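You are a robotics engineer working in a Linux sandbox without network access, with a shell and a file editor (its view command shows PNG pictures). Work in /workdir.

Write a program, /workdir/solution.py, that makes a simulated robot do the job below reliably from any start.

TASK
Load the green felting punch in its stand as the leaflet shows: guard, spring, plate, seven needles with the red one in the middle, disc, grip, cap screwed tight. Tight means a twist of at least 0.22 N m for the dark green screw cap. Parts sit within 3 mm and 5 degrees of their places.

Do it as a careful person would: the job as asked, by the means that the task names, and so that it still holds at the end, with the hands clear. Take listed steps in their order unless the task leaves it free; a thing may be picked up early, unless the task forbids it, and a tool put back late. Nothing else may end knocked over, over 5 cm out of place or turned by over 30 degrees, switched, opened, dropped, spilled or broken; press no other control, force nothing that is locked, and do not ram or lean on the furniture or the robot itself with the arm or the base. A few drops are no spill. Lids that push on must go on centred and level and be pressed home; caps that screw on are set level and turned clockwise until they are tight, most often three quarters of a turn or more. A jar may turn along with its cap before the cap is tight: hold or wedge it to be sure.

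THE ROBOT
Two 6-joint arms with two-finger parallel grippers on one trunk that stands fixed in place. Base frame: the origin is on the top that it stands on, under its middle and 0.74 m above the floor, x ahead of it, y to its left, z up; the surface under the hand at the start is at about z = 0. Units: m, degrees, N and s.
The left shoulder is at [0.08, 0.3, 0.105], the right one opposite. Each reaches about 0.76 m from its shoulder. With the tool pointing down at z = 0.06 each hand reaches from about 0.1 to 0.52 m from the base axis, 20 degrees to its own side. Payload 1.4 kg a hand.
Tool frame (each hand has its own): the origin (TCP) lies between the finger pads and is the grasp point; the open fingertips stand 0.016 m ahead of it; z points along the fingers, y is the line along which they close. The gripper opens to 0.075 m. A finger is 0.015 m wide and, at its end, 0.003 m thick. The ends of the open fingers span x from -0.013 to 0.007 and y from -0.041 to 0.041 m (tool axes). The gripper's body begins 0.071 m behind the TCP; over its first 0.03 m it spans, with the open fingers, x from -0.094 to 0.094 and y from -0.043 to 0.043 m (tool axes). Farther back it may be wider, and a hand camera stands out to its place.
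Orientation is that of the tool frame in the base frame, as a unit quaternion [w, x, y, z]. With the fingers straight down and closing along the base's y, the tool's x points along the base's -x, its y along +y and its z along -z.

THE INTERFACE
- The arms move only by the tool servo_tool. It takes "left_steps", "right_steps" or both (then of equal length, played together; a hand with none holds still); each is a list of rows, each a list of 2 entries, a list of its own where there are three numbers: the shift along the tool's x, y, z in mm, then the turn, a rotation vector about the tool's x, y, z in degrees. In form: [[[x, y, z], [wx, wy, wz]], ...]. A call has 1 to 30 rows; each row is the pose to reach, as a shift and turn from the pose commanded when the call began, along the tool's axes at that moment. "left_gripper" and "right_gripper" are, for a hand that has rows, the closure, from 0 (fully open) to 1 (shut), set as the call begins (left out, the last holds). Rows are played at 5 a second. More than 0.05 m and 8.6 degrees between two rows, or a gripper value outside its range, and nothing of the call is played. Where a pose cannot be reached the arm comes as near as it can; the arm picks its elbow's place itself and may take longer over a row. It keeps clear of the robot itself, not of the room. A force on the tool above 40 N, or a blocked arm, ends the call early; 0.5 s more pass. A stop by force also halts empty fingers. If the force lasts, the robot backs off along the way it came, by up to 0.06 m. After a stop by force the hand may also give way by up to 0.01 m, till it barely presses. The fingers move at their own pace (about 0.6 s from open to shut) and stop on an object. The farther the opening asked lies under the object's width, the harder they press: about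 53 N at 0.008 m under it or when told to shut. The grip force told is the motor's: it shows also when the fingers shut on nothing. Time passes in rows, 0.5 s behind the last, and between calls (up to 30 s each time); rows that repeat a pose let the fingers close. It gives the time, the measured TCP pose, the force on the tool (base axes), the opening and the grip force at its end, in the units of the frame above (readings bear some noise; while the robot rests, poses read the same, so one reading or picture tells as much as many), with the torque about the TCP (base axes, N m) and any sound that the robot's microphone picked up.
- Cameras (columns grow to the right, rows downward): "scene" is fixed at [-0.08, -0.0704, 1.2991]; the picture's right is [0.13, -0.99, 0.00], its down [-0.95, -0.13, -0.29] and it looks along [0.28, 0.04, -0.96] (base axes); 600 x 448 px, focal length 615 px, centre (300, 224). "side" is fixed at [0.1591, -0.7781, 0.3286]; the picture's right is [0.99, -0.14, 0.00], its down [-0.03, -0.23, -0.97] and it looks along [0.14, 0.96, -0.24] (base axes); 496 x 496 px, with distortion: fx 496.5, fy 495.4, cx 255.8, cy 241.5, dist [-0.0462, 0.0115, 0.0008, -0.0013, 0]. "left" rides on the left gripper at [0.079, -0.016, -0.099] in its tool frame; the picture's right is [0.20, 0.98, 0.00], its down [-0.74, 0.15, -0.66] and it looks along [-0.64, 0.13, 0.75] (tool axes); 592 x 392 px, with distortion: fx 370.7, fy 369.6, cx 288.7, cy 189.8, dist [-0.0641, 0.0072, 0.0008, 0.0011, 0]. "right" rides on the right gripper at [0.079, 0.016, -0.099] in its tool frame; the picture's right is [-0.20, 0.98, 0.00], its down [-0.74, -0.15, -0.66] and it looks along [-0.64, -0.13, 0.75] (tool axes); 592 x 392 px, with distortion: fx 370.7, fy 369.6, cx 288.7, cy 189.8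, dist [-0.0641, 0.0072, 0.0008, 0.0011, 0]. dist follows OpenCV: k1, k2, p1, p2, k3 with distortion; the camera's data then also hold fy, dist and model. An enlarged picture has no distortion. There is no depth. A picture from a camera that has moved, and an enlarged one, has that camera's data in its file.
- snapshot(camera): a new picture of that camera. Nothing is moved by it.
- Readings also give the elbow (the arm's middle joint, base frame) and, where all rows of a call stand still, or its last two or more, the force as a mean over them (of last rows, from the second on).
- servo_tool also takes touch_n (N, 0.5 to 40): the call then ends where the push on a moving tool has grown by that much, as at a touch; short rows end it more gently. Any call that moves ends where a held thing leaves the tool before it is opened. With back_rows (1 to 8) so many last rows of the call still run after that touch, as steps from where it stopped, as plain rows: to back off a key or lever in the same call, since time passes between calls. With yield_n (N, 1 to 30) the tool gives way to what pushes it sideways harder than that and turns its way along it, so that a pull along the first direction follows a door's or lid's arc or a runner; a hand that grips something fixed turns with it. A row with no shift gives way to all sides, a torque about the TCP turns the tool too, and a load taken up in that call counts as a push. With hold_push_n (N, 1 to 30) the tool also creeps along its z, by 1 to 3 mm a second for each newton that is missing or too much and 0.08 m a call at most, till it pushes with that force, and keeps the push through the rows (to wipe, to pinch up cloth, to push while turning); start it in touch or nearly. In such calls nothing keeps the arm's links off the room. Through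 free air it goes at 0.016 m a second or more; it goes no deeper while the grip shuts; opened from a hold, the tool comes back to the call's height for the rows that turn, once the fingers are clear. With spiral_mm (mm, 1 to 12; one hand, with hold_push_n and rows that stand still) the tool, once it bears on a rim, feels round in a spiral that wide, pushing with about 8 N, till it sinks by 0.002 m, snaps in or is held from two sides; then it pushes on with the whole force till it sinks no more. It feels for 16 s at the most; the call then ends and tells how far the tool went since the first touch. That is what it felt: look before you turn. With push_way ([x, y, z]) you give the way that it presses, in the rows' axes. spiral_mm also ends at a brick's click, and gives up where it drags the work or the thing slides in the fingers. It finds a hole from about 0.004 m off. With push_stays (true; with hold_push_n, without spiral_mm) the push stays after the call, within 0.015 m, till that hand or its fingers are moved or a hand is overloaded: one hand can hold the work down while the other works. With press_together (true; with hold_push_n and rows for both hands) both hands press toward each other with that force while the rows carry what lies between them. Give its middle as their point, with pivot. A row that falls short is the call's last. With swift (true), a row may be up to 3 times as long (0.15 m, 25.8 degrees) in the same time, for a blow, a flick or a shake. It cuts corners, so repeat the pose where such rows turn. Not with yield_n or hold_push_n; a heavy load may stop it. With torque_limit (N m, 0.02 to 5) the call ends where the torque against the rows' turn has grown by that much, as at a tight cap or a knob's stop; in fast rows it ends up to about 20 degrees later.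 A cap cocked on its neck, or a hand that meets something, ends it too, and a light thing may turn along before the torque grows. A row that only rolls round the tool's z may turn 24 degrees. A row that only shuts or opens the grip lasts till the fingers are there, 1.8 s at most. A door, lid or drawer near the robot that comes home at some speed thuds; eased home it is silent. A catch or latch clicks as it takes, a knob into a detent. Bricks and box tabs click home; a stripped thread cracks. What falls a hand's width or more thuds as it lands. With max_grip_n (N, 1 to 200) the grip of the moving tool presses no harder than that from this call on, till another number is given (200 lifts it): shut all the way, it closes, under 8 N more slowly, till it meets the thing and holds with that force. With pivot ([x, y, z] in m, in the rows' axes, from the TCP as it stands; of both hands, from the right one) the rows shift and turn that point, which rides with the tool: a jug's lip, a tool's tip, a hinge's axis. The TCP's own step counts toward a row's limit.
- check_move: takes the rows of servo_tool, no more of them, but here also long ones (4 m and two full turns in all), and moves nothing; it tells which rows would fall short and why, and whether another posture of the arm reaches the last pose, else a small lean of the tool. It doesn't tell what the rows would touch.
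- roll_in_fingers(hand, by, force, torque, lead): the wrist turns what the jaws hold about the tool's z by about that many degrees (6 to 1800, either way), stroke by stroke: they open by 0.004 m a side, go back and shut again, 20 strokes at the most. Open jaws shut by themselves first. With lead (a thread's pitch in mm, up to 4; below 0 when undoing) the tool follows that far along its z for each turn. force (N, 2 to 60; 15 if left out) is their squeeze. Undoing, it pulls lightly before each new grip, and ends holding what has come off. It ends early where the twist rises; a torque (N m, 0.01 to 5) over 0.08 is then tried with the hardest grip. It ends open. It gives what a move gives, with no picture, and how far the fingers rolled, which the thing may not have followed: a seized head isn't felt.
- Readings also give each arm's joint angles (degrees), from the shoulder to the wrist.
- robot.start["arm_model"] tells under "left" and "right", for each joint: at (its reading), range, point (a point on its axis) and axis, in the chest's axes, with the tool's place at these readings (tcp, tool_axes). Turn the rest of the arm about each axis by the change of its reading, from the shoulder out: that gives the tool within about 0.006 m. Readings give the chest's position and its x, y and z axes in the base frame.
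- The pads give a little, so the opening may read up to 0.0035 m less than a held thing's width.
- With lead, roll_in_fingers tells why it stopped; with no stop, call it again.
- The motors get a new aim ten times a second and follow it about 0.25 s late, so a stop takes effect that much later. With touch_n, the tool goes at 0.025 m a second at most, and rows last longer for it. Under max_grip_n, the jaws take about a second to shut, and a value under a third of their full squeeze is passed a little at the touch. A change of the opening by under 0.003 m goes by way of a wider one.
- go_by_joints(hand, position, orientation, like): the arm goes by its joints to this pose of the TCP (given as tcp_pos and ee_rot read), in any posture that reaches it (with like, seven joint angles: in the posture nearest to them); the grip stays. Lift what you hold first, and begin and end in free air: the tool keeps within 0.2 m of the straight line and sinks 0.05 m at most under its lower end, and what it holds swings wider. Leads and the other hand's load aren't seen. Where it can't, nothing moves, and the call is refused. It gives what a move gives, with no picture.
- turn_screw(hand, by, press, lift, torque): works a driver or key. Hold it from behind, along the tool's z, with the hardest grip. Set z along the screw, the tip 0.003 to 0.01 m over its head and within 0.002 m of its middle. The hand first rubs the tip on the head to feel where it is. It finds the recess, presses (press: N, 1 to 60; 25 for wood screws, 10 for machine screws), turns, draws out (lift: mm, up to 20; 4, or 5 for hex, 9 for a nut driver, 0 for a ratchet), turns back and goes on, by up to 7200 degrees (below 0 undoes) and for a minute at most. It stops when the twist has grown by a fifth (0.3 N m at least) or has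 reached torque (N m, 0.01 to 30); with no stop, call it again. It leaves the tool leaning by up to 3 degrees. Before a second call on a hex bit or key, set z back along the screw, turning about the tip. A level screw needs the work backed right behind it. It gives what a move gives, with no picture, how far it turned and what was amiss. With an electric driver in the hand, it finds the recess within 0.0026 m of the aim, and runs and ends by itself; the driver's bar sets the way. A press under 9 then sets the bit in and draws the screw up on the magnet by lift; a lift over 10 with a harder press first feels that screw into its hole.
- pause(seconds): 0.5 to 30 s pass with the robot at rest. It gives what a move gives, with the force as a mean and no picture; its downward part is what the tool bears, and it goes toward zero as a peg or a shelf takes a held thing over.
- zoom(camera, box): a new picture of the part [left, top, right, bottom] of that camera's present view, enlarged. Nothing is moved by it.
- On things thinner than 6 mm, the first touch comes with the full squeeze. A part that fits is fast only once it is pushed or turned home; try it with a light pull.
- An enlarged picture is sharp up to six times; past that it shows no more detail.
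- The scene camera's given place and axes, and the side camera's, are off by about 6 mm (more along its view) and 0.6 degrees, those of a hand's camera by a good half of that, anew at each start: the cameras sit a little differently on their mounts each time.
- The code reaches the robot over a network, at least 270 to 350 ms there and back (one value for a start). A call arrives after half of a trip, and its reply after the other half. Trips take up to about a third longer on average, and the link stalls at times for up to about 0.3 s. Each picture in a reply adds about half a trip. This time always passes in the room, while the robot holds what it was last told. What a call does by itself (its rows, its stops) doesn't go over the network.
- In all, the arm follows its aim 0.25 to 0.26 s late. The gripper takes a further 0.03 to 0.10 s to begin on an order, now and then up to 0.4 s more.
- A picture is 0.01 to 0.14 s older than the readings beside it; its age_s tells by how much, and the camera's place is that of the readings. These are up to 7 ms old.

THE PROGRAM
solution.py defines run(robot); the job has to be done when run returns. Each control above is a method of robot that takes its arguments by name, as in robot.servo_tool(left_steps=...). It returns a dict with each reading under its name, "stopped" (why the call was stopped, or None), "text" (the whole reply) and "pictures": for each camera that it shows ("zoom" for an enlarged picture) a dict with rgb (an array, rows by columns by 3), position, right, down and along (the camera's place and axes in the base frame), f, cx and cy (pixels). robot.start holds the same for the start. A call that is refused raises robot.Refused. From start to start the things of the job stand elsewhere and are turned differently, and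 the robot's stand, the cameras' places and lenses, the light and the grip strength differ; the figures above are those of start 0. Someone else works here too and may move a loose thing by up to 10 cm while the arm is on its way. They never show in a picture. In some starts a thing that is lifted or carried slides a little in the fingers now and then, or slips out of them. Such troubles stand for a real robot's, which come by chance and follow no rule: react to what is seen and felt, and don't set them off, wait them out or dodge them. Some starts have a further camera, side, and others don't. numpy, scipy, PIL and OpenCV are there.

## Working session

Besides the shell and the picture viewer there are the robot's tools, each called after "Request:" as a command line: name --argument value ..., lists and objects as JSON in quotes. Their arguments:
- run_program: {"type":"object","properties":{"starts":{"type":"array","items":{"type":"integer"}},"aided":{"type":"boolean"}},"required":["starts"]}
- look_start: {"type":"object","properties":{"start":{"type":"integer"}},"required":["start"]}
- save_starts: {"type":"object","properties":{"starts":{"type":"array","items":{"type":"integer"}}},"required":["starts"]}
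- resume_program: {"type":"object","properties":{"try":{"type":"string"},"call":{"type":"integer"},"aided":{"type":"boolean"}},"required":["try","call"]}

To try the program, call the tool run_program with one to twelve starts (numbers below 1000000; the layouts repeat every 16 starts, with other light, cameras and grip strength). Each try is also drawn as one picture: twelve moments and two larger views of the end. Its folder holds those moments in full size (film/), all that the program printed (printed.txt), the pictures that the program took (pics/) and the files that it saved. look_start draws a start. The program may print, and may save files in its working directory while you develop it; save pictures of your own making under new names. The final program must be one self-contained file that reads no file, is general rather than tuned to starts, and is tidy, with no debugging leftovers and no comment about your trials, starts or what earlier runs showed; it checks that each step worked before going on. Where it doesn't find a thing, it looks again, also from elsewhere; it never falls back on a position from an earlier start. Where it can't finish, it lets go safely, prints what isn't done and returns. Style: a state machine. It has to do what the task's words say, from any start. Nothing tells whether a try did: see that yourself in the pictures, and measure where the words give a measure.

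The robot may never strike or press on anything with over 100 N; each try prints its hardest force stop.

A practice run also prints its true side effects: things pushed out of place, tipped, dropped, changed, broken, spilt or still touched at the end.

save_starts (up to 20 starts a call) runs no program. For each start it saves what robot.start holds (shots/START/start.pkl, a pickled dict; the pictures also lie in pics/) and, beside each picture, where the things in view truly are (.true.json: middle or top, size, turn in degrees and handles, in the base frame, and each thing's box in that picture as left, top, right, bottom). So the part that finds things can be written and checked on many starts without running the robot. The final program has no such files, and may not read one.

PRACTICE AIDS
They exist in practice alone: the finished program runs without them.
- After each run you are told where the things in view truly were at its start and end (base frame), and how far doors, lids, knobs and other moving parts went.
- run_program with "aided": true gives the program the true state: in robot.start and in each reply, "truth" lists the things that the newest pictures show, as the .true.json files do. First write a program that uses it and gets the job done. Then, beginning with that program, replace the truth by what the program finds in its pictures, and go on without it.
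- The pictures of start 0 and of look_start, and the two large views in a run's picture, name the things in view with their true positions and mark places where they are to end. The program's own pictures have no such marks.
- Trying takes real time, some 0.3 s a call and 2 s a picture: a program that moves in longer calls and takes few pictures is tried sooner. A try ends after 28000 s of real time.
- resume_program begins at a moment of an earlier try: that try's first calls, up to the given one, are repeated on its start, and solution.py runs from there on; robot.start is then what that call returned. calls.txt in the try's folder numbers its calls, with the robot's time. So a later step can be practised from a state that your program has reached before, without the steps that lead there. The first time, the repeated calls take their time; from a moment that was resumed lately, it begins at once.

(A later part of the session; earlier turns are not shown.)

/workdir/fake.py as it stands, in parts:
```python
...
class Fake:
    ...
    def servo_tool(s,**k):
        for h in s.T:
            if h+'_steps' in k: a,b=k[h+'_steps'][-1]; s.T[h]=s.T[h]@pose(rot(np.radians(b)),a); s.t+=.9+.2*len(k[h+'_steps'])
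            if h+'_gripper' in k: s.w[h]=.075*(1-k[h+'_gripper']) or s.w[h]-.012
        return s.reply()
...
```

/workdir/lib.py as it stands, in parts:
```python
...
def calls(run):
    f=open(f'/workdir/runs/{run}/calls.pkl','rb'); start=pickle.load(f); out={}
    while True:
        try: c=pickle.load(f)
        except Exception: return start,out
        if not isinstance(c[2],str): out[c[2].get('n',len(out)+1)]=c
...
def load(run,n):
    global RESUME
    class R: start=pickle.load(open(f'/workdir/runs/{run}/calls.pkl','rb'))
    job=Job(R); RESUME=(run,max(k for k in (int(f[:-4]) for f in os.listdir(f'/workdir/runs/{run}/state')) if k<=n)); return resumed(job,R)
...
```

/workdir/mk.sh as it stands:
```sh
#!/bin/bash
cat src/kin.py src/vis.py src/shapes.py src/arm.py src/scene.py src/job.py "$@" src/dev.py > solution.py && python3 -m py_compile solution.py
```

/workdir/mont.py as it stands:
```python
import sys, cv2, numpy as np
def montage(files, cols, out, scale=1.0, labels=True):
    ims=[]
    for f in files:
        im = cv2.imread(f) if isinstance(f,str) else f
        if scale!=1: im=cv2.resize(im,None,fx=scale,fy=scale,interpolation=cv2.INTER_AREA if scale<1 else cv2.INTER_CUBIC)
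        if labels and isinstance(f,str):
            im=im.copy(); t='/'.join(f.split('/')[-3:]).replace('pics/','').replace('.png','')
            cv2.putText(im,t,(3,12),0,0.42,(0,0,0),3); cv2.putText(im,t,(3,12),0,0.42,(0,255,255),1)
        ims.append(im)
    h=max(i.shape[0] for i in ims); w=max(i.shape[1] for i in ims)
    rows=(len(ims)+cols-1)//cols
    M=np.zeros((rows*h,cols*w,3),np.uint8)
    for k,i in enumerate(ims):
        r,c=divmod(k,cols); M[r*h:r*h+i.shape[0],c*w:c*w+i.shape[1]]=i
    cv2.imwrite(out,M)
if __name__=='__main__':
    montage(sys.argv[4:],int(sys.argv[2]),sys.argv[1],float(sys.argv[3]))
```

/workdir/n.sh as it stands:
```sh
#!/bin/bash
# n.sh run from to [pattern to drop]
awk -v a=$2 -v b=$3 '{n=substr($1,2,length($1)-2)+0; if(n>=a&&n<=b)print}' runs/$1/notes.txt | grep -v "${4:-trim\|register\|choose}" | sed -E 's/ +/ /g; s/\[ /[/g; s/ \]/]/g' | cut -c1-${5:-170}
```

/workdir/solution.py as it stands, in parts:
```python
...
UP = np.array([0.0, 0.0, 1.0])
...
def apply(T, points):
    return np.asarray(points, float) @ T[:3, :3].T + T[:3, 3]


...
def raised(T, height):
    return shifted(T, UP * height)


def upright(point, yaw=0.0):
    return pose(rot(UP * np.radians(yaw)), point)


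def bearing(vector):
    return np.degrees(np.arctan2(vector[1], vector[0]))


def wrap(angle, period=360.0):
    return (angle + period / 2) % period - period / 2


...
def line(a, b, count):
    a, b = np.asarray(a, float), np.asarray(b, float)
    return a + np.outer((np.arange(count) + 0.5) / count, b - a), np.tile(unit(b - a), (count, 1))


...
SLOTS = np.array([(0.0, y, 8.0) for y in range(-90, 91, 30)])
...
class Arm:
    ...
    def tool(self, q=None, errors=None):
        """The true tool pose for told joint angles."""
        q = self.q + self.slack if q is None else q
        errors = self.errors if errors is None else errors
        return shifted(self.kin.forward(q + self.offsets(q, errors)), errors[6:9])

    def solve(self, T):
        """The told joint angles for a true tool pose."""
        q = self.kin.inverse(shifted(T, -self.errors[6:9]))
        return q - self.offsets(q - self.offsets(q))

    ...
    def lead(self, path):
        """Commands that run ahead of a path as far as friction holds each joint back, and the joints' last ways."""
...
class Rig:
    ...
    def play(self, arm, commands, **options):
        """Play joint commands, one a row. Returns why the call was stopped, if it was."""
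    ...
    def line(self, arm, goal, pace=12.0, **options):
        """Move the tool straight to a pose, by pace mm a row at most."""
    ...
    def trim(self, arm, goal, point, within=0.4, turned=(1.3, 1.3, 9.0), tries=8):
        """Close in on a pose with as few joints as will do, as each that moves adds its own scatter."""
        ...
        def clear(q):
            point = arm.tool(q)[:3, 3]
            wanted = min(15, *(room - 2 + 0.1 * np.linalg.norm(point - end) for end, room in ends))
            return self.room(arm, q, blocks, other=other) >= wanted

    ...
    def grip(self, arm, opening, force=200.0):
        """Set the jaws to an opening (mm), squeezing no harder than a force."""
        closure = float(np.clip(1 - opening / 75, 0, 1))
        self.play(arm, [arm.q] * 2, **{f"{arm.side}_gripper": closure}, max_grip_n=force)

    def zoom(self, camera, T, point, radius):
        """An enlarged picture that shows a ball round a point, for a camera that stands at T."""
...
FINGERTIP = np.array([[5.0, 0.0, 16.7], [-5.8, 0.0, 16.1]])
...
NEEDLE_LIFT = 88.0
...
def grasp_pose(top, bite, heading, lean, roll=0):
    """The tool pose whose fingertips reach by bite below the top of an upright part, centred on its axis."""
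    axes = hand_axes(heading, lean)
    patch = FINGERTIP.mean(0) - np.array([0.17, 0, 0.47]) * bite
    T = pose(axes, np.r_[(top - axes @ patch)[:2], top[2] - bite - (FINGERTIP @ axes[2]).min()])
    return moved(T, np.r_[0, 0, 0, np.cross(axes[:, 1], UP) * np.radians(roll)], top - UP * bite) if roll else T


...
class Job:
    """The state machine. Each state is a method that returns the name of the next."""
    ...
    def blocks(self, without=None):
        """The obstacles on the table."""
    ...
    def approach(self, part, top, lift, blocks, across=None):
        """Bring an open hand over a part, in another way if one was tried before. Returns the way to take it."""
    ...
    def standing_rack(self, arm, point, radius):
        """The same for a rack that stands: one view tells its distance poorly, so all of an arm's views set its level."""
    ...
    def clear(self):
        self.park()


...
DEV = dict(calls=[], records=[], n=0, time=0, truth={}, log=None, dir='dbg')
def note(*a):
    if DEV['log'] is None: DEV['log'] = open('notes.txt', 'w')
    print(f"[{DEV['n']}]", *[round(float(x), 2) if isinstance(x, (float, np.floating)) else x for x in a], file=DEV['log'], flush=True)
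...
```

Request:
resume_program --try "027_start95" --call 396 --aided true

```text
start 95: the program ran to its end; ended at 778 s after 156 calls; force stops 0; side effects: none; picture: runs/032_start95/film.png
truly, at the start (base frame, m): clear guard tube middle [0.232, 0.155, 0.018], turned 91.0 degrees; guard spring middle [0.241, 0.059, 0.012], turned -105.0 degrees; white needle plate middle [0.301, 0.255, 0.013], turned 123.0 degrees; red topped needle middle [0.373, 0.06, 0.047], turned 17.0 degrees; yellow topped needle middle [0.381, 0.031, 0.047], turned 17.0 degrees; yellow topped needle middle [0.39, 0.002, 0.047], turned 17.0 degrees; yellow topped needle middle [0.338, 0.175, 0.047], turned 17.0 degrees; yellow topped needle middle [0.347, 0.146, 0.047], turned 17.0 degrees; yellow topped needle middle [0.355, 0.117, 0.047], turned 17.0 degrees; yellow topped needle middle [0.364, 0.089, 0.047], turned 17.0 degrees; black pressure disc middle [0.141, -0.16, 0.007], turned 1.0 degrees; orange grip ring middle [0.376, -0.166, 0.01], turned 60.0 degrees; dark green screw cap middle [0.162, -0.067, 0.022], turned 57.0 degrees; folded teal t-shirt middle [0.293, -0.424, 0.03], turned -89.0 degrees; folded teal t-shirt middle [0.299, -0.419, 0.01], turned -91.0 degrees; mended teal t-shirt middle [0.549, -0.417, 0.033], its own corners (two of the hem, then the upper outer ends) [[0.451, -0.443, 0.002], [0.542, -0.455, 0.002], [0.622, -0.484, 0.003], [0.508, -0.348, 0.003]], the middle of its top edge [0.651, -0.383, 0.009], 22% lying open
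truly, at the end (base frame, m): white needle plate middle [0.264, -0.079, 0.093], turned 90.0 degrees; yellow topped needle middle [0.303, 0.186, 0.048], turned 28.0 degrees; yellow topped needle middle [0.316, 0.159, 0.048], turned 28.0 degrees; yellow topped needle middle [0.328, 0.133, 0.047], turned 15.0 degrees; black pressure disc middle [0.141, -0.16, 0.007], turned 1.0 degrees; orange grip ring middle [0.376, -0.166, 0.01], turned 60.0 degrees; dark green screw cap middle [0.162, -0.067, 0.022], turned 57.0 degrees; beech needle rack middle [0.341, 0.105, 0.023], turned -64.0 degrees; green punch barrel middle [0.265, -0.08, 0.07], turned -90.0 degrees; folded teal t-shirt middle [0.293, -0.424, 0.03], turned -89.0 degrees; folded teal t-shirt middle [0.299, -0.419, 0.01], turned -91.0 degrees; punch leaflet middle [0.54, -0.068, 0.133], turned -88.0 degrees; mended teal t-shirt middle [0.549, -0.417, 0.033], its own corners (two of the hem, then the upper outer ends) [[0.451, -0.443, 0.002], [0.542, -0.455, 0.002], [0.622, -0.484, 0.003], [0.508, -0.348, 0.003]], the middle of its top edge [0.651, -0.383, 0.009], 22% lying open
Not done: needle 4, needle 5, needle 6, disc, grip, cap, tightening the cap
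```

```bash
cd /workdir && grep -E 'BEFORE|TEST|shut|  F |TROU' runs/032_start95/notes.txt | cut -c1-220; python3 mont.py v/m.jpg 4 0.5 runs/032_start95/dbg/*_h_*
```

```text
[406] BEFORE 6 2 -35 [ 0.05  1.13 -0.5 ] -0.2 [360.  92.  23. -71.   0.] [-24.   3.   8.]
[409] shut [360.  91.  23. -71.   0.] [8. 3. 8.] 0.8 [ 1.6 -0.2 -0.2]
[411]   F [-0. -0. -3.] [-1.9  1.3  1.6] [-0.08 -0.08 -0.29] [-0.07  0.06  0.    0.03 -0.11 -0.04] [360.  91.  23. -71.   0.] [8. 3. 8.]
[413]   F [ 1.92 -0.56 -6.  ] [-1.3  0.7  5.2] [ 0.06 -0.18 -0.4 ] [ 0.01  0.08  0.05 -0.05  0.09  0.  ] [360.  91.  23. -71.   0.] [9. 3. 8.]
[415]   F [ 0.96 -0.28 -3.  ] [-0.7  0.6  2.8] [ 0.12 -0.22 -0.39] [ 0.01  0.03  0.06 -0.08  0.    0.01] [360.  91.  23. -71.   0.] [9. 3. 8.]
[417]   F [ 1.92 -0.56 -6.  ] [ 0.1 -1.7  7.5] [ 0.11 -0.2  -0.58] [-0.07  0.01  0.13 -0.16 -0.02 -0.07] [360.  91.  23. -71.   0.] [9. 3. 8.]
[419]   F [0. 0. 0.] [-0.3  0.8  0.7] [ 0.13 -0.21 -0.33] [ 0.02 -0.03  0.1  -0.16  0.07 -0.01] [360.  91.  23. -71.   0.] [9. 3. 8.]
[425] BEFORE test 6 2 -35 [ 0.05  0.93 -0.75] -0.2 [360.  91.  23. -71.   0.] [7. 3. 8.]
[429] TEST 6 2 -35 JAM [-5.  5.  3.  2.  2.] [ 8.  4. 12.]
[436] BEFORE 10 3 -35 [ 0.01  0.4  -0.5 ] -0.0 [357.  93.  23. -70.   0.] [6. 3. 8.]
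[439] shut [357.  93.  23. -70.   0.] [8. 3. 8.] 0.8 [ 1.1 -1.1  1.5]
[441]   F [-0. -0. -5.] [ 0.6 -0.2  4.5] [-0.27  0.2  -0.19] [-0.04  0.05  0.    0.12 -0.01 -0.02] [357.  93.  23. -70.   0.] [9. 3. 8.]
[443]   F [  2.89  -0.79 -10.  ] [-0.2  0.2  8.8] [-0.23  0.17 -0.65] [-0.02  0.14 -0.02  0.06 -0.01 -0.  ] [357.  93.  23. -70.   0.] [9. 3. 8.]
[445]   F [ 1.45 -0.4  -5.  ] [-0.7  0.4  4.9] [-0.    0.3  -0.58] [0.13 0.08 0.02 0.01 0.13 0.12] [357.  93.  23. -70.   0.] [9. 3. 8.]
[447]   F [  2.89  -0.79 -10.  ] [-1.   0.5  9.5] [ 0.13  0.2  -0.91] [-0.09  0.22 -0.06  0.02 -0.01  0.05] [357.  93.  23. -70.   0.] [9. 3. 8.]
[449]   F [0. 0. 0.] [-0.3 -0.4  0.6] [ 0.26  0.11 -0.25] [-0.05 -0.04  0.11 -0.16  0.07  0.04] [357.  93.  23. -70.   0.] [9. 3. 8.]
[455] BEFORE test 10 3 -35 [ 0.04  0.9  -0.75] -0.0 [357.  93.  23. -70.   0.] [7. 3. 8.]
[459] TEST 10 3 -35 JAM [-4.  4.  3.  1.  1.] [ 9.  4. 12.]
[466] BEFORE 15 4.5 -35 [ 0.01  0.43 -0.5 ] -0.2 [353.  96.  23. -68.   0.] [8. 3. 8.]
[469] shut [353.  96.  23. -68.   0.] [8. 3. 8.] 0.8 [0.6 0.7 0.1]
[471]   F [-0.  -0.  -7.5] [ 0.  -0.3  6.7] [-0.68  0.36 -0.66] [ 0.06  0.13 -0.04  0.2  -0.05  0.11] [353.  96.  23. -68.   0.] [9. 3. 8.]
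[473]   F [  4.37  -1.09 -15.  ] [-3.2  1.6 12.6] [-0.27  0.06 -1.11] [-0.02  0.16  0.1  -0.08 -0.01 -0.  ] [353.  96.  23. -68.   0.] [9. 3. 8.]
[475]   F [ 2.18 -0.55 -7.5 ] [-1.1 -0.3  7.3] [-0.04  0.01 -0.82] [-0.05  0.03  0.15 -0.18 -0.    0.06] [353.  96.  23. -68.   0.] [9. 3. 8.]
[477]   F [  4.37  -1.09 -15.  ] [-2.2  1.5 12.7] [-0.14  0.08 -1.39] [-0.05  0.2   0.08 -0.09  0.    0.09] [353.  96.  23. -68.   0.] [9. 3. 8.]
[479]   F [0. 0. 0.] [-0.9  1.5 -0.4] [-0.   -0.02 -0.67] [ 0.2   0.03  0.08 -0.16  0.12  0.06] [353.  96.  23. -68.   0.] [10.  3.  8.]
[485] BEFORE test 15 4.5 -35 [ 0.06  1.2  -0.75] 0.0 [353.  96.  23. -68.   0.] [10.  3.  8.]
[489] TEST 15 4.5 -35 JAM [-5.  4.  3.  1.  2.] [10.  4. 12.]
[496] BEFORE 15 5 -80 [ 0.05  1.43 -0.75] -0.2 [350.  99.  23. -67.   0.] [10.  3.  8.]
[499] shut [350.  98.  23. -67.   0.] [10.  3.  8.] 0.8 [0.2 0.9 0.3]
[501]   F [-0.  -0.  -7.5] [0.3 0.  6.6] [-0.41  0.3  -0.63] [-0.05  0.14 -0.04  0.16 -0.09 -0.  ] [350.  98.  23. -67.   0.] [10.  3.  8.]
[503]   F [  2.66  -4.23 -15.  ] [-1.8  3.9 13.3] [-0.78 -0.68 -1.02] [ 0.17  0.19  0.01  0.04 -0.45  0.04] [350.  98.  23. -67.   0.] [11.  3.  8.]
[505]   F [ 1.33 -2.12 -7.5 ] [-1.3  1.6  5.7] [-0.6  -0.82 -0.78] [ 0.05  0.17 -0.07  0.04 -0.41  0.01] [350.  98.  23. -67.   0.] [11.  3.  8.]
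[507]   F [  2.66  -4.23 -15.  ] [-1.5  2.4 13.3] [-0.69 -1.08 -1.02] [ 0.18  0.19  0.02 -0.04 -0.54  0.05] [350.  98.  23. -67.   0.] [11.  3.  8.]
[509]   F [0. 0. 0.] [ 1.4 -1.7  0.2] [-0.11 -0.57 -0.16] [ 0.02  0.01 -0.01 -0.07 -0.08  0.02] [350.  98.  23. -67.   0.] [11.  3.  8.]
[515] BEFORE test 15 5 -80 [ 0.05  1.33 -0.75] -0.2 [350.  98.  23. -67.   0.] [11.  3.  8.]
[519] TEST 15 5 -80 JAM [-4.  4.  3.  1.  1.] [12.  4. 11.]
[526] BEFORE 15 4 0 [ 0.04  1.13 -0.75] -0.2 [345. 101.  23. -66.   0.] [12.  4.  8.]
[529] shut [345. 101.  23. -66.   0.] [12.  4.  8.] 0.8 [-0.5 -0.5  1.2]
[531]   F [-0.  -0.  -7.5] [ 1.6 -0.4  7.9] [-0.67  0.42 -0.58] [ 0.13 -0.05  0.17 -0.   -0.05  0.04] [345. 101.  23. -66.   0.] [12.  4.  8.]
[533]   F [  3.67   1.59 -15.  ] [-2.5 -0.8 13.6] [-0.53  0.81 -0.92] [-0.1   0.04  0.19 -0.01  0.07 -0.07] [345. 101.  23. -66.   0.] [12.  4.  8.]
[535]   F [ 1.84  0.79 -7.5 ] [-0.1 -0.5  7.7] [-0.35  0.68 -0.78] [-0.02 -0.02  0.16 -0.07  0.08 -0.02] [345. 101.  23. -66.   0.] [12.  4.  8.]
[537]   F [  3.67   1.59 -15.  ] [-2.2 -2.  13.4] [-0.37  0.69 -1.18] [-0.08  0.09  0.17 -0.03  0.09  0.06] [345. 101.  23. -66.   0.] [12.  4.  8.]
[539]   F [0. 0. 0.] [1.1 0.5 0.1] [ 0.01  0.41 -0.57] [ 0.15 -0.04  0.13 -0.15  0.14  0.13] [345. 101.  23. -66.   0.] [12.  4.  8.]
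[545] BEFORE test 15 4 0 [ 0.06  1.2  -0.5 ] 0.0 [345. 101.  23. -66.   0.] [12.  4.  8.]
[550] TEST 15 4 0 JAM [-5.  5.  3.  2.  2.] [15.  5. 11.]
```

View /workdir/v/m.jpg

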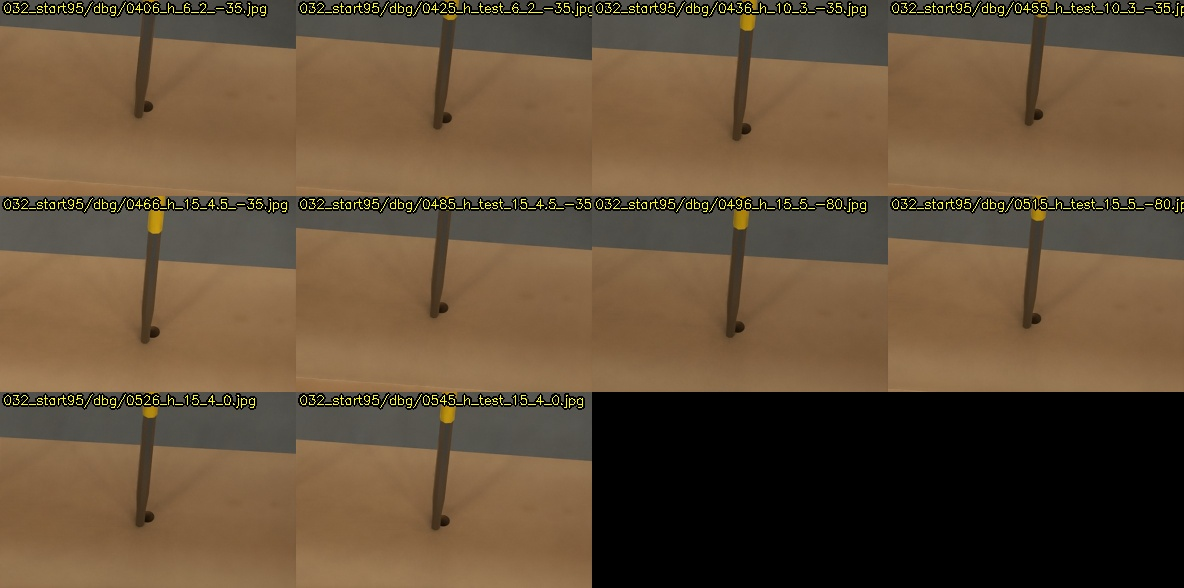

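```bash
cd /workdir && ./n.sh 027_start95 333 350 XXX 200; sed -n 338,349p runs/027_start95/calls.txt | cut -c1-200; ./n.sh 027_start102 240 256 XXX 200; ls runs | tail -12; ls runs/027_start95/state | sort -n | tr '\n' ' '
```

```text
[333] STATE check needle 3 t 483.4
[334] register left [-0.17 0.52 0.41] 0.8
[335] register right [-0.06 0. -0.25] 0.65
[335] paint [0.52 0.46] []
[335] placed needle 3 [0. 0. 23.] 0.0 0.0 TRUE [-0. -2.] t1 z[0.023, 0.102]
[335] STATE choose needle 4 t 483.4
[335] STATE draw needle 4 t 483.4
[335] grasp plan needle 4 2.15 left (-20, 25, 0)
[341] rack left [0.72 -0.64 -1.68] 0.63 0.0 0.69
[341] needle 4 [0.45 0.83 70.49] 1.0 0.73
[343] trim [0.22 0.96 -0.69 0.17 0.36 0.18] [0. 0.16 0. 0. 0. -1.06]
[344] at grasp [0.19 -0.19 0.5] [0.06 -0.19 1.18]
[345] gripped 0.8
[347] rack left [0.86 2.63 1.53] 1.06 0.0 0.36
[350] TROUBLE draw the needle 4 sticks in the rack
[350] STATE recover needle 4 t 507.4
338 489.1 s servo_tool
339 490.2 s go_by_joints
340 490.6 s check_move
341 491.0 s zoom
342 493.5 s servo_tool
343 495.9 s servo_tool
344 497.2 s servo_tool
345 498.4 s servo_tool
346 500.9 s servo_tool
347 501.3 s zoom
348 503.9 s servo_tool
349 505.2 s servo_tool
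[241] rack left [4.74 3.75 -4.43] 0.09 0.0 0.78
[241] slot 0 0.66 220.75 176.74 55.68 [0.04 0.08 70.5]
[241] slot 1 0.65 225.22 179.82 55.43 [0. 0.01 70.5]
[241] slot 2 0.58 178.28 57.43 50.33 [0. 0. 70.75]
[241] slot 3 0.61 202.57 159.92 49.35 [0.01 -0.08 70.75]
[241] slot 4 0.57 177.01 137.21 39.29 [0.05 -0.17 71.]
[241] slot 5 0.58 169.43 130.98 41.86 [0.07 -0.15 70.75]
[241] slot 6 0.65 197.08 154.53 47.04 [0.05 -0.07 70.5]
[241] STATE draw red needle t 319.4
[241] grasp plan red needle 1.05 left (-30, 20, 0)
[247] rack left [-1.07 -1.39 -4.9] 0.0 0.0 0.77
[247] needle 2 [0. -0. 70.75] 0.0 0.7
[249] trim [-0.66 -0.43 -0.76 0.02 0.23 0.05] [0. 0.33 0. 0. 0. 0.83]
[250] at grasp [0.29 -0.05 1.05] [-0.13 0.36 -0.87]
[251] gripped 0.9
[253] rack left [-2.44 -2.53 7.28] 3.1 0.0 0.41
[253] after lift [-2.7 -1.11 11.77] 6.73 0.9 [0.3 1.9 -5.6]
[256] TROUBLE draw the red needle sticks in the rack
[256] STATE recover red needle t 341.9
027_start89
027_start90
027_start91
027_start92
027_start93
027_start94
027_start95
028_start95
029_start95
030_start95
031_start95
032_start95
0.pkl 8.pkl 23.pkl 69.pkl 79.pkl 88.pkl 99.pkl 101.pkl 111.pkl 117.pkl 132.pkl 134.pkl 144.pkl 153.pkl 170.pkl 172.pkl 180.pkl 192.pkl 193.pkl 202.pkl 216.pkl 218.pkl 233.pkl 234.pkl 244.pkl 258.pkl 260.pkl 271.pkl 272.pkl 281.pkl 295.pkl 297.pkl 308.pkl 309.pkl 319.pkl 333.pkl 335.pkl 350.pkl 351.pkl 365.pkl 373.pkl 374.pkl 388.pkl 396.pkl 411.pkl 412.pkl 423.pkl 428.pkl 443.pkl 444.pkl 455.pkl 460.pkl 474.pkl 475.pkl 486.pkl 491.pkl 506.pkl 507.pkl 
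```

```bash
cd /workdir && cat > exp/replay.py <<'E'

def run(robot):
    f=open(f'/workdir/runs/{RUN}/calls.pkl','rb'); pickle.load(f); C={}
    while len(C)<N+6:
        c=pickle.load(f)
        if not isinstance(c[2],str): C[c[2]['n']]=c
    side='left' if 'left_steps' in C[N][1] else 'right'
    def look(tag):
        r=robot.zoom(camera=side,box=[190,100,430,260]); cv2.imwrite(f'x{len(os.listdir("."))}_{tag}.jpg',r['pictures']['zoom']['rgb'][::-1,::-1,::-1])
        p=np.array(C[N][2][side+'_tcp_pos'])
        t=min((t for t in r['truth'] if 'topped' in t['name']),key=lambda t:np.linalg.norm(np.array(t['centre'][:2])-p[:2]))
        note(tag,{k:t.get(k) for k in ('centre','yaw','tilt')},[(t['centre'],t['yaw'],t['tilt']) for t in r['truth'] if 'rack' in t['name']])
    look('pre')
    for k in CLOSE(dict(C[N][1]),side):
        r=robot.servo_tool(**k); note(k,r[side+'_gripper_width'],r[side+'_wrist_force'],r[side+'_grasp_force']); look('shut')
    r=robot.servo_tool(**C[N+1][1]); look('lift')
E
./mk.sh; (cat exp/replay.py; echo "RUN,N='027_start95',345; CLOSE=lambda k,s:[k]") >> solution.py
```

```text
(no output)
```

Request:
resume_program --try "027_start95" --call 344 --aided true

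```text
start 95: the program ran to its end; ended at 503 s after 5 calls; force stops 0; side effects: gp needle5 is still touched; picture: runs/033_start95/film.png
truly, at the start (base frame, m): clear guard tube middle [0.232, 0.155, 0.018], turned 91.0 degrees; guard spring middle [0.241, 0.059, 0.012], turned -105.0 degrees; white needle plate middle [0.301, 0.255, 0.013], turned 123.0 degrees; red topped needle middle [0.373, 0.06, 0.047], turned 17.0 degrees; yellow topped needle middle [0.381, 0.031, 0.047], turned 17.0 degrees; yellow topped needle middle [0.39, 0.002, 0.047], turned 17.0 degrees; yellow topped needle middle [0.338, 0.175, 0.047], turned 17.0 degrees; yellow topped needle middle [0.347, 0.146, 0.047], turned 17.0 degrees; yellow topped needle middle [0.355, 0.117, 0.047], turned 17.0 degrees; yellow topped needle middle [0.364, 0.089, 0.047], turned 17.0 degrees; black pressure disc middle [0.141, -0.16, 0.007], turned 1.0 degrees; orange grip ring middle [0.376, -0.166, 0.01], turned 60.0 degrees; dark green screw cap middle [0.162, -0.067, 0.022], turned 57.0 degrees; folded teal t-shirt middle [0.293, -0.424, 0.03], turned -89.0 degrees; folded teal t-shirt middle [0.299, -0.419, 0.01], turned -91.0 degrees; mended teal t-shirt middle [0.549, -0.417, 0.033], its own corners (two of the hem, then the upper outer ends) [[0.451, -0.443, 0.002], [0.542, -0.455, 0.002], [0.622, -0.484, 0.003], [0.508, -0.348, 0.003]], the middle of its top edge [0.651, -0.383, 0.009], 22% lying open
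truly, at the end (base frame, m): clear guard tube middle [0.265, -0.079, 0.038], turned 68.0 degrees; guard spring middle [0.265, -0.08, 0.067], turned -116.0 degrees; white needle plate middle [0.264, -0.079, 0.093], turned 90.0 degrees; red topped needle middle [0.265, -0.082, 0.063], turned -71.0 degrees; yellow topped needle middle [0.265, -0.068, 0.062], turned 48.0 degrees; yellow topped needle middle [0.273, -0.073, 0.062], turned 43.0 degrees; yellow topped needle middle [0.339, 0.175, 0.047], turned 17.0 degrees; yellow topped needle middle [0.348, 0.146, 0.047], turned 17.0 degrees; yellow topped needle middle [0.357, 0.117, 0.064], turned -21.0 degrees; yellow topped needle middle [0.257, -0.077, 0.063], turned -60.0 degrees; black pressure disc middle [0.141, -0.16, 0.007], turned 1.0 degrees; orange grip ring middle [0.376, -0.166, 0.01], turned 60.0 degrees; dark green screw cap middle [0.162, -0.067, 0.022], turned 57.0 degrees; beech needle rack middle [0.364, 0.088, 0.023], turned -73.0 degrees; green punch barrel middle [0.265, -0.08, 0.07], turned -90.0 degrees; punch leaflet middle [0.54, -0.068, 0.133], turned -88.0 degrees
```

```bash
cd /workdir && cat runs/033_start95/notes.txt | cut -c1-420; python3 mont.py v/m.jpg 2 1 runs/033_start95/x*.jpg
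```

```text
[0] pre {'centre': [0.357, 0.118, 0.047], 'yaw': 17.0, 'tilt': 1} [([0.364, 0.088, 0.023], -73.0, 0)]
[0] {'left_steps': [[[0.5016161472009344, -1.3251172031903593, 0.8583960145353018], [-0.05058160137393538, 0.18549972936148565, -0.4672651062239248]], [[0.5016161472009344, -1.3251172031903593, 0.8583960145353018], [-0.05058160137393538, 0.18549972936148565, -0.4672651062239248]]], 'left_gripper': 1.0, 'max_grip_n': 25.0} 0.0 [-0.5, -0.3, -0.4] 55.9
[0] shut {'centre': [0.357, 0.117, 0.048], 'yaw': -21.0, 'tilt': 1} [([0.364, 0.088, 0.023], -73.0, 0)]
[0] lift {'centre': [0.357, 0.117, 0.064], 'yaw': -21.0, 'tilt': 1} [([0.364, 0.088, 0.023], -73.0, 0)]
```

View /workdir/v/m.jpg

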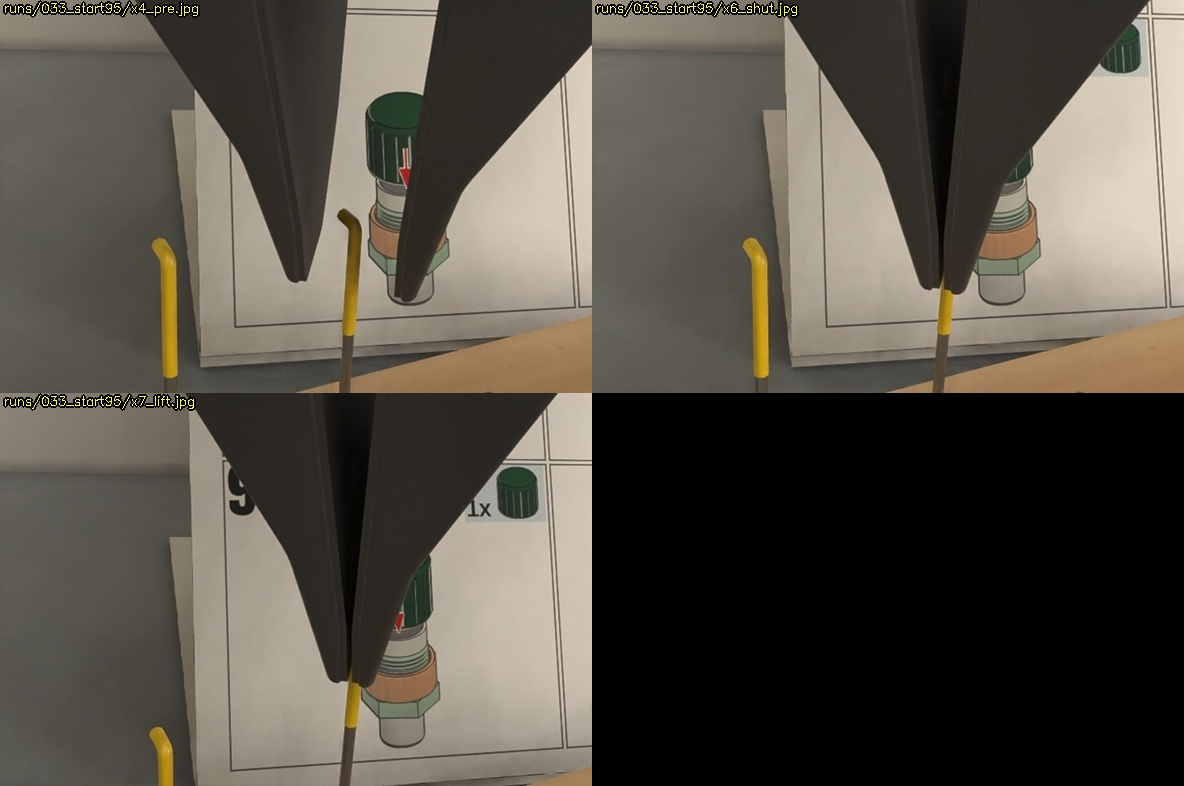

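```bash
cd /workdir && ./mk.sh; (cat exp/replay.py; echo "RUN,N='027_start95',345; CLOSE=lambda k,s:[]") | sed 's/box=\[190,100,430,260\]/box=[190,40,430,200]/' >> solution.py
```

```text
(no output)
```

Request:
resume_program --try "027_start95" --call 345 --aided true

```text
start 95: the program ran to its end; ended at 502 s after 3 calls; force stops 0; side effects: gp needle5 is still touched; picture: runs/034_start95/film.png
truly, at the start (base frame, m): clear guard tube middle [0.232, 0.155, 0.018], turned 91.0 degrees; guard spring middle [0.241, 0.059, 0.012], turned -105.0 degrees; white needle plate middle [0.301, 0.255, 0.013], turned 123.0 degrees; red topped needle middle [0.373, 0.06, 0.047], turned 17.0 degrees; yellow topped needle middle [0.381, 0.031, 0.047], turned 17.0 degrees; yellow topped needle middle [0.39, 0.002, 0.047], turned 17.0 degrees; yellow topped needle middle [0.338, 0.175, 0.047], turned 17.0 degrees; yellow topped needle middle [0.347, 0.146, 0.047], turned 17.0 degrees; yellow topped needle middle [0.355, 0.117, 0.047], turned 17.0 degrees; yellow topped needle middle [0.364, 0.089, 0.047], turned 17.0 degrees; black pressure disc middle [0.141, -0.16, 0.007], turned 1.0 degrees; orange grip ring middle [0.376, -0.166, 0.01], turned 60.0 degrees; dark green screw cap middle [0.162, -0.067, 0.022], turned 57.0 degrees; folded teal t-shirt middle [0.293, -0.424, 0.03], turned -89.0 degrees; folded teal t-shirt middle [0.299, -0.419, 0.01], turned -91.0 degrees; mended teal t-shirt middle [0.549, -0.417, 0.033], its own corners (two of the hem, then the upper outer ends) [[0.451, -0.443, 0.002], [0.542, -0.455, 0.002], [0.622, -0.484, 0.003], [0.508, -0.348, 0.003]], the middle of its top edge [0.651, -0.383, 0.009], 22%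 lying open
truly, at the end (base frame, m): white needle plate middle [0.264, -0.079, 0.093], turned 90.0 degrees; yellow topped needle middle [0.33, 0.179, 0.06], turned 20.0 degrees; yellow topped needle middle [0.34, 0.151, 0.058], turned 20.0 degrees; yellow topped needle middle [0.348, 0.122, 0.057], turned -21.0 degrees; black pressure disc middle [0.141, -0.16, 0.007], turned 1.0 degrees; orange grip ring middle [0.376, -0.166, 0.01], turned 60.0 degrees; dark green screw cap middle [0.162, -0.067, 0.022], turned 57.0 degrees; beech needle rack middle [0.358, 0.096, 0.03], turned -70.0 degrees; green punch barrel middle [0.265, -0.08, 0.07], turned -90.0 degrees; punch leaflet middle [0.54, -0.068, 0.133], turned -88.0 degrees; folded teal t-shirt middle [0.293, -0.424, 0.03], turned -89.0 degrees; folded teal t-shirt middle [0.299, -0.419, 0.01], turned -91.0 degrees
```

```bash
cd /workdir && cat runs/034_start95/notes.txt | cut -c1-420
```

```text
[0] pre {'centre': [0.355, 0.117, 0.048], 'yaw': -21.0, 'tilt': 3} [([0.364, 0.088, 0.023], -73.0, 0)]
[0] lift {'centre': [0.348, 0.122, 0.057], 'yaw': -21.0, 'tilt': 4} [([0.358, 0.096, 0.03], -70.0, 4)]
```

```bash
cd /workdir && cat > exp/cycle.py <<'E'

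def _tr(K):
    tr=DEV['last'].get('truth') or []; r=[t for t in tr if 'rack' in t['name']][0]
    T=upright(np.array(r['centre'])*[1000,1000,0],r['yaw']+90); T=T if T[0,0]>0 else T@upright([0,0,0],180); p=apply(T,SLOTS[K])
    t=min((t for t in tr if 'topped' in t['name']),key=lambda t:np.linalg.norm(np.array(t['centre'][:2])*1000-p[:2]))
    return np.r_[np.array(r['centre'])*1000,r['yaw'],r['tilt']],np.r_[t['yaw'],t['tilt'],t['foot_top_z'][0]*1000,np.array(t['centre'][:2])*1000-p[:2]]
def _draw(self):
    part, rig = self.part, self.rig; t0=time.time(); count=collections.Counter(); conds=itertools.cycle(CONDS)
    for K in (2,3,4,5,6,1,0):
        slot=SLOTS[K]; hole=np.r_[slot[:2],46]; rack=self.places['rack']; self.tried.clear()
        way = self.approach(part, apply(rack,slot+UP*79), NEEDLE_LIFT, self.blocks("rack"), bearing(rack[:2, 0])); arm = self.arm
        view, rack = self.standing_rack(arm, hole, 55); top=apply(rack,slot+UP*79)
        mid=way[0]+np.clip(wrap(bearing(rack[:2,0])-way[0],180),-10,10); s=1
        rig.line(arm,grasp_pose(top,-5,mid+15,way[1]),pace=6); jam=False
        while not jam:
            if time.time()-t0>LIMIT: note('COUNT',count); rig.line(arm,raised(arm.tool(),40)); return None
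            cond=bite,force,flip,op=next(conds); G=grasp_pose(top,bite,mid+15*s,way[1]); os_=[]
            rig.line(arm,G,pace=4,free=False); rig.trim(arm,G,FINGERTIP[0],.8,(1.5,1.5,9),tries=2)
            for i in range(6):
                if flip:
                    s=-s; path=[arm.solve(grasp_pose(top,bite,h,way[1])) for h in mid+15*s*np.array([-.8,-.4,0,.4,.8,.95,1,1])]
                    rig.play(arm,[arm.q]*3+arm.lead(path)[0],**{arm.side+'_gripper':1-14/75},max_grip_n=200)
                elif i: rig.grip(arm,op)
                rig.grip(arm,0,force); os_.append(arm.opening); count[cond]+=1
            T0=arm.tool(); rig.line(arm,raised(T0,7),pace=4); rig.look(arm,apply(rack,hole),55); r,n=_tr(K)
            jam=r[2]>23.5 or r[4]>0; note('BLOCK',K,cond,'JAM' if jam else '',r,n,np.array(os_))
            rig.line(arm,T0,pace=4,free=False); rig.grip(arm,14)
        note('COUNT',count); rig.line(arm,raised(arm.tool(),40))
Job.draw=_draw; Job.recover=lambda s:None
E
./mk.sh; (cat exp/cycle.py; echo "RESUME=('027_start102',241); LIMIT=1200; CONDS=[(9,25,1,14),(9,25,0,14),(15,25,1,14)]") >> solution.py
```

```text
(no output)
```

Request:
resume_program --try "027_start102" --call 241 --aided true

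```text
start 102: the program ran to its end; ended at 1512 s after 691 calls; force stops 0; side effects: none; picture: runs/035_start102/film.png
truly, at the start (base frame, m): clear guard tube middle [0.163, 0.053, 0.018], turned -57.0 degrees; guard spring middle [0.177, 0.124, 0.012], turned -66.0 degrees; white needle plate middle [0.006, 0.161, 0.013], turned -163.0 degrees; yellow topped needle middle [0.265, 0.282, 0.047], turned -4.0 degrees; yellow topped needle middle [0.263, 0.252, 0.047], turned -4.0 degrees; black pressure disc middle [0.081, -0.066, 0.007], turned -106.0 degrees; orange grip ring middle [0.372, -0.202, 0.01], turned -127.0 degrees; dark green screw cap middle [0.283, -0.058, 0.022], turned 111.0 degrees; mended teal t-shirt middle [0.499, -0.367, 0.033], its own corners (two of the hem, then the upper outer ends) [[0.401, -0.393, 0.002], [0.492, -0.405, 0.002], [0.572, -0.434, 0.003], [0.458, -0.298, 0.003]], the middle of its top edge [0.601, -0.333, 0.009], 22% lying open; beech needle rack middle [0.257, 0.192, 0.023], turned -94.0 degrees; folded teal t-shirt middle [0.243, -0.374, 0.03], turned -89.0 degrees; folded teal t-shirt middle [0.249, -0.369, 0.01], turned -91.0 degrees; punch leaflet middle [0.433, 0.08, 0.133], turned -90.0 degrees; green punch barrel middle [0.215, -0.03, 0.07], turned -90.0 degrees
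truly, at the end (base frame, m): clear guard tube middle [0.215, -0.03, 0.038], turned -51.0 degrees; guard spring middle [0.214, -0.03, 0.067], turned -104.0 degrees; white needle plate middle [0.215, -0.03, 0.093], turned -91.0 degrees; red topped needle middle [0.249, 0.166, 0.048], turned 133.0 degrees; yellow topped needle middle [0.25, 0.135, 0.047], turned -7.0 degrees; yellow topped needle middle [0.266, 0.285, 0.048], turned -6.0 degrees; yellow topped needle middle [0.263, 0.256, 0.047], turned -6.0 degrees; yellow topped needle middle [0.259, 0.225, 0.048], turned -6.0 degrees; yellow topped needle middle [0.257, 0.196, 0.047], turned -6.0 degrees; black pressure disc middle [0.081, -0.066, 0.007], turned -106.0 degrees; orange grip ring middle [0.372, -0.202, 0.01], turned -127.0 degrees; dark green screw cap middle [0.283, -0.058, 0.022], turned 111.0 degrees; beech needle rack middle [0.255, 0.196, 0.023], turned -96.0 degrees; punch leaflet middle [0.433, 0.08, 0.133], turned -90.0 degrees; green punch barrel middle [0.215, -0.03, 0.07], turned -90.0 degrees; folded teal t-shirt middle [0.243, -0.374, 0.03], turned -89.0 degrees
Not done: red needle, needle 1, needle 2, needle 3, needle 4, needle 5, needle 6, disc, grip, cap, tightening the cap
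```

```bash
cd /workdir; grep -E 'JAM|COUNT|TROU' runs/035_start102/notes.txt | cut -c1-220; grep BLOCK runs/035_start102/notes.txt | head -12
```

```text
[784] BLOCK 2 (9, 25, 1, 14) JAM [255. 194.  27. -95.   1.] [-6.    1.   12.    0.61 -1.11] [0.9 0.7 0.7 0.9 0.7 0.9]
[786] COUNT Counter({(9, 25, 1, 14): 66, (9, 25, 0, 14): 60, (15, 25, 1, 14): 60})
[931] COUNT Counter({(9, 25, 1, 14): 78, (9, 25, 0, 14): 78, (15, 25, 1, 14): 78})
[265] BLOCK 2 (9, 25, 1, 14)  [257. 192.  23. -94.   0.] [-4.    1.   17.    2.09 -1.07] [0.9 0.7 0.7 0.9 0.7 0.7]
[281] BLOCK 2 (9, 25, 0, 14)  [257. 192.  23. -94.   0.] [-5.    1.   15.    2.09 -1.07] [0.9 0.7 0.7 0.7 0.9 0.7]
[298] BLOCK 2 (15, 25, 1, 14)  [257. 192.  23. -94.   0.] [-2.    2.   14.    2.09 -0.07] [0.9 0.9 0.9 0.9 0.9 0.9]
[315] BLOCK 2 (9, 25, 1, 14)  [257. 192.  23. -94.   0.] [-6.    1.   14.    2.09 -0.07] [0.7 0.9 0.7 0.9 0.7 0.9]
[332] BLOCK 2 (9, 25, 0, 14)  [257. 192.  23. -94.   0.] [-6.    1.   14.    2.09 -1.07] [0.9 0.7 0.7 0.7 0.7 0.9]
[350] BLOCK 2 (15, 25, 1, 14)  [257. 192.  23. -94.   0.] [-6.    1.   15.    1.09 -1.07] [0.9 0.9 0.9 0.9 0.9 0.9]
[367] BLOCK 2 (9, 25, 1, 14)  [257. 192.  23. -94.   0.] [-4.    0.   15.    2.09 -0.07] [0.7 0.7 0.9 0.9 0.9 0.7]
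[383] BLOCK 2 (9, 25, 0, 14)  [257. 192.  23. -94.   0.] [-4.    1.   15.    2.09 -0.07] [0.9 0.9 0.9 0.9 0.9 0.9]
[401] BLOCK 2 (15, 25, 1, 14)  [257. 192.  23. -94.   0.] [-6.    1.   15.    2.09 -0.07] [0.9 0.9 0.9 0.9 0.9 0.9]
[419] BLOCK 2 (9, 25, 1, 14)  [257. 192.  23. -94.   0.] [-4.    1.   15.    2.09 -0.07] [0.9 0.7 0.7 0.9 0.7 0.9]
[436] BLOCK 2 (9, 25, 0, 14)  [257. 192.  23. -94.   0.] [-6.    2.   15.    2.09 -0.07] [0.9 0.7 0.7 0.9 0.7 0.9]
[454] BLOCK 2 (15, 25, 1, 14)  [257. 192.  23. -94.   0.] [-6.    0.   16.    2.09 -0.07] [0.9 0.9 1.  1.  0.9 0.9]
```

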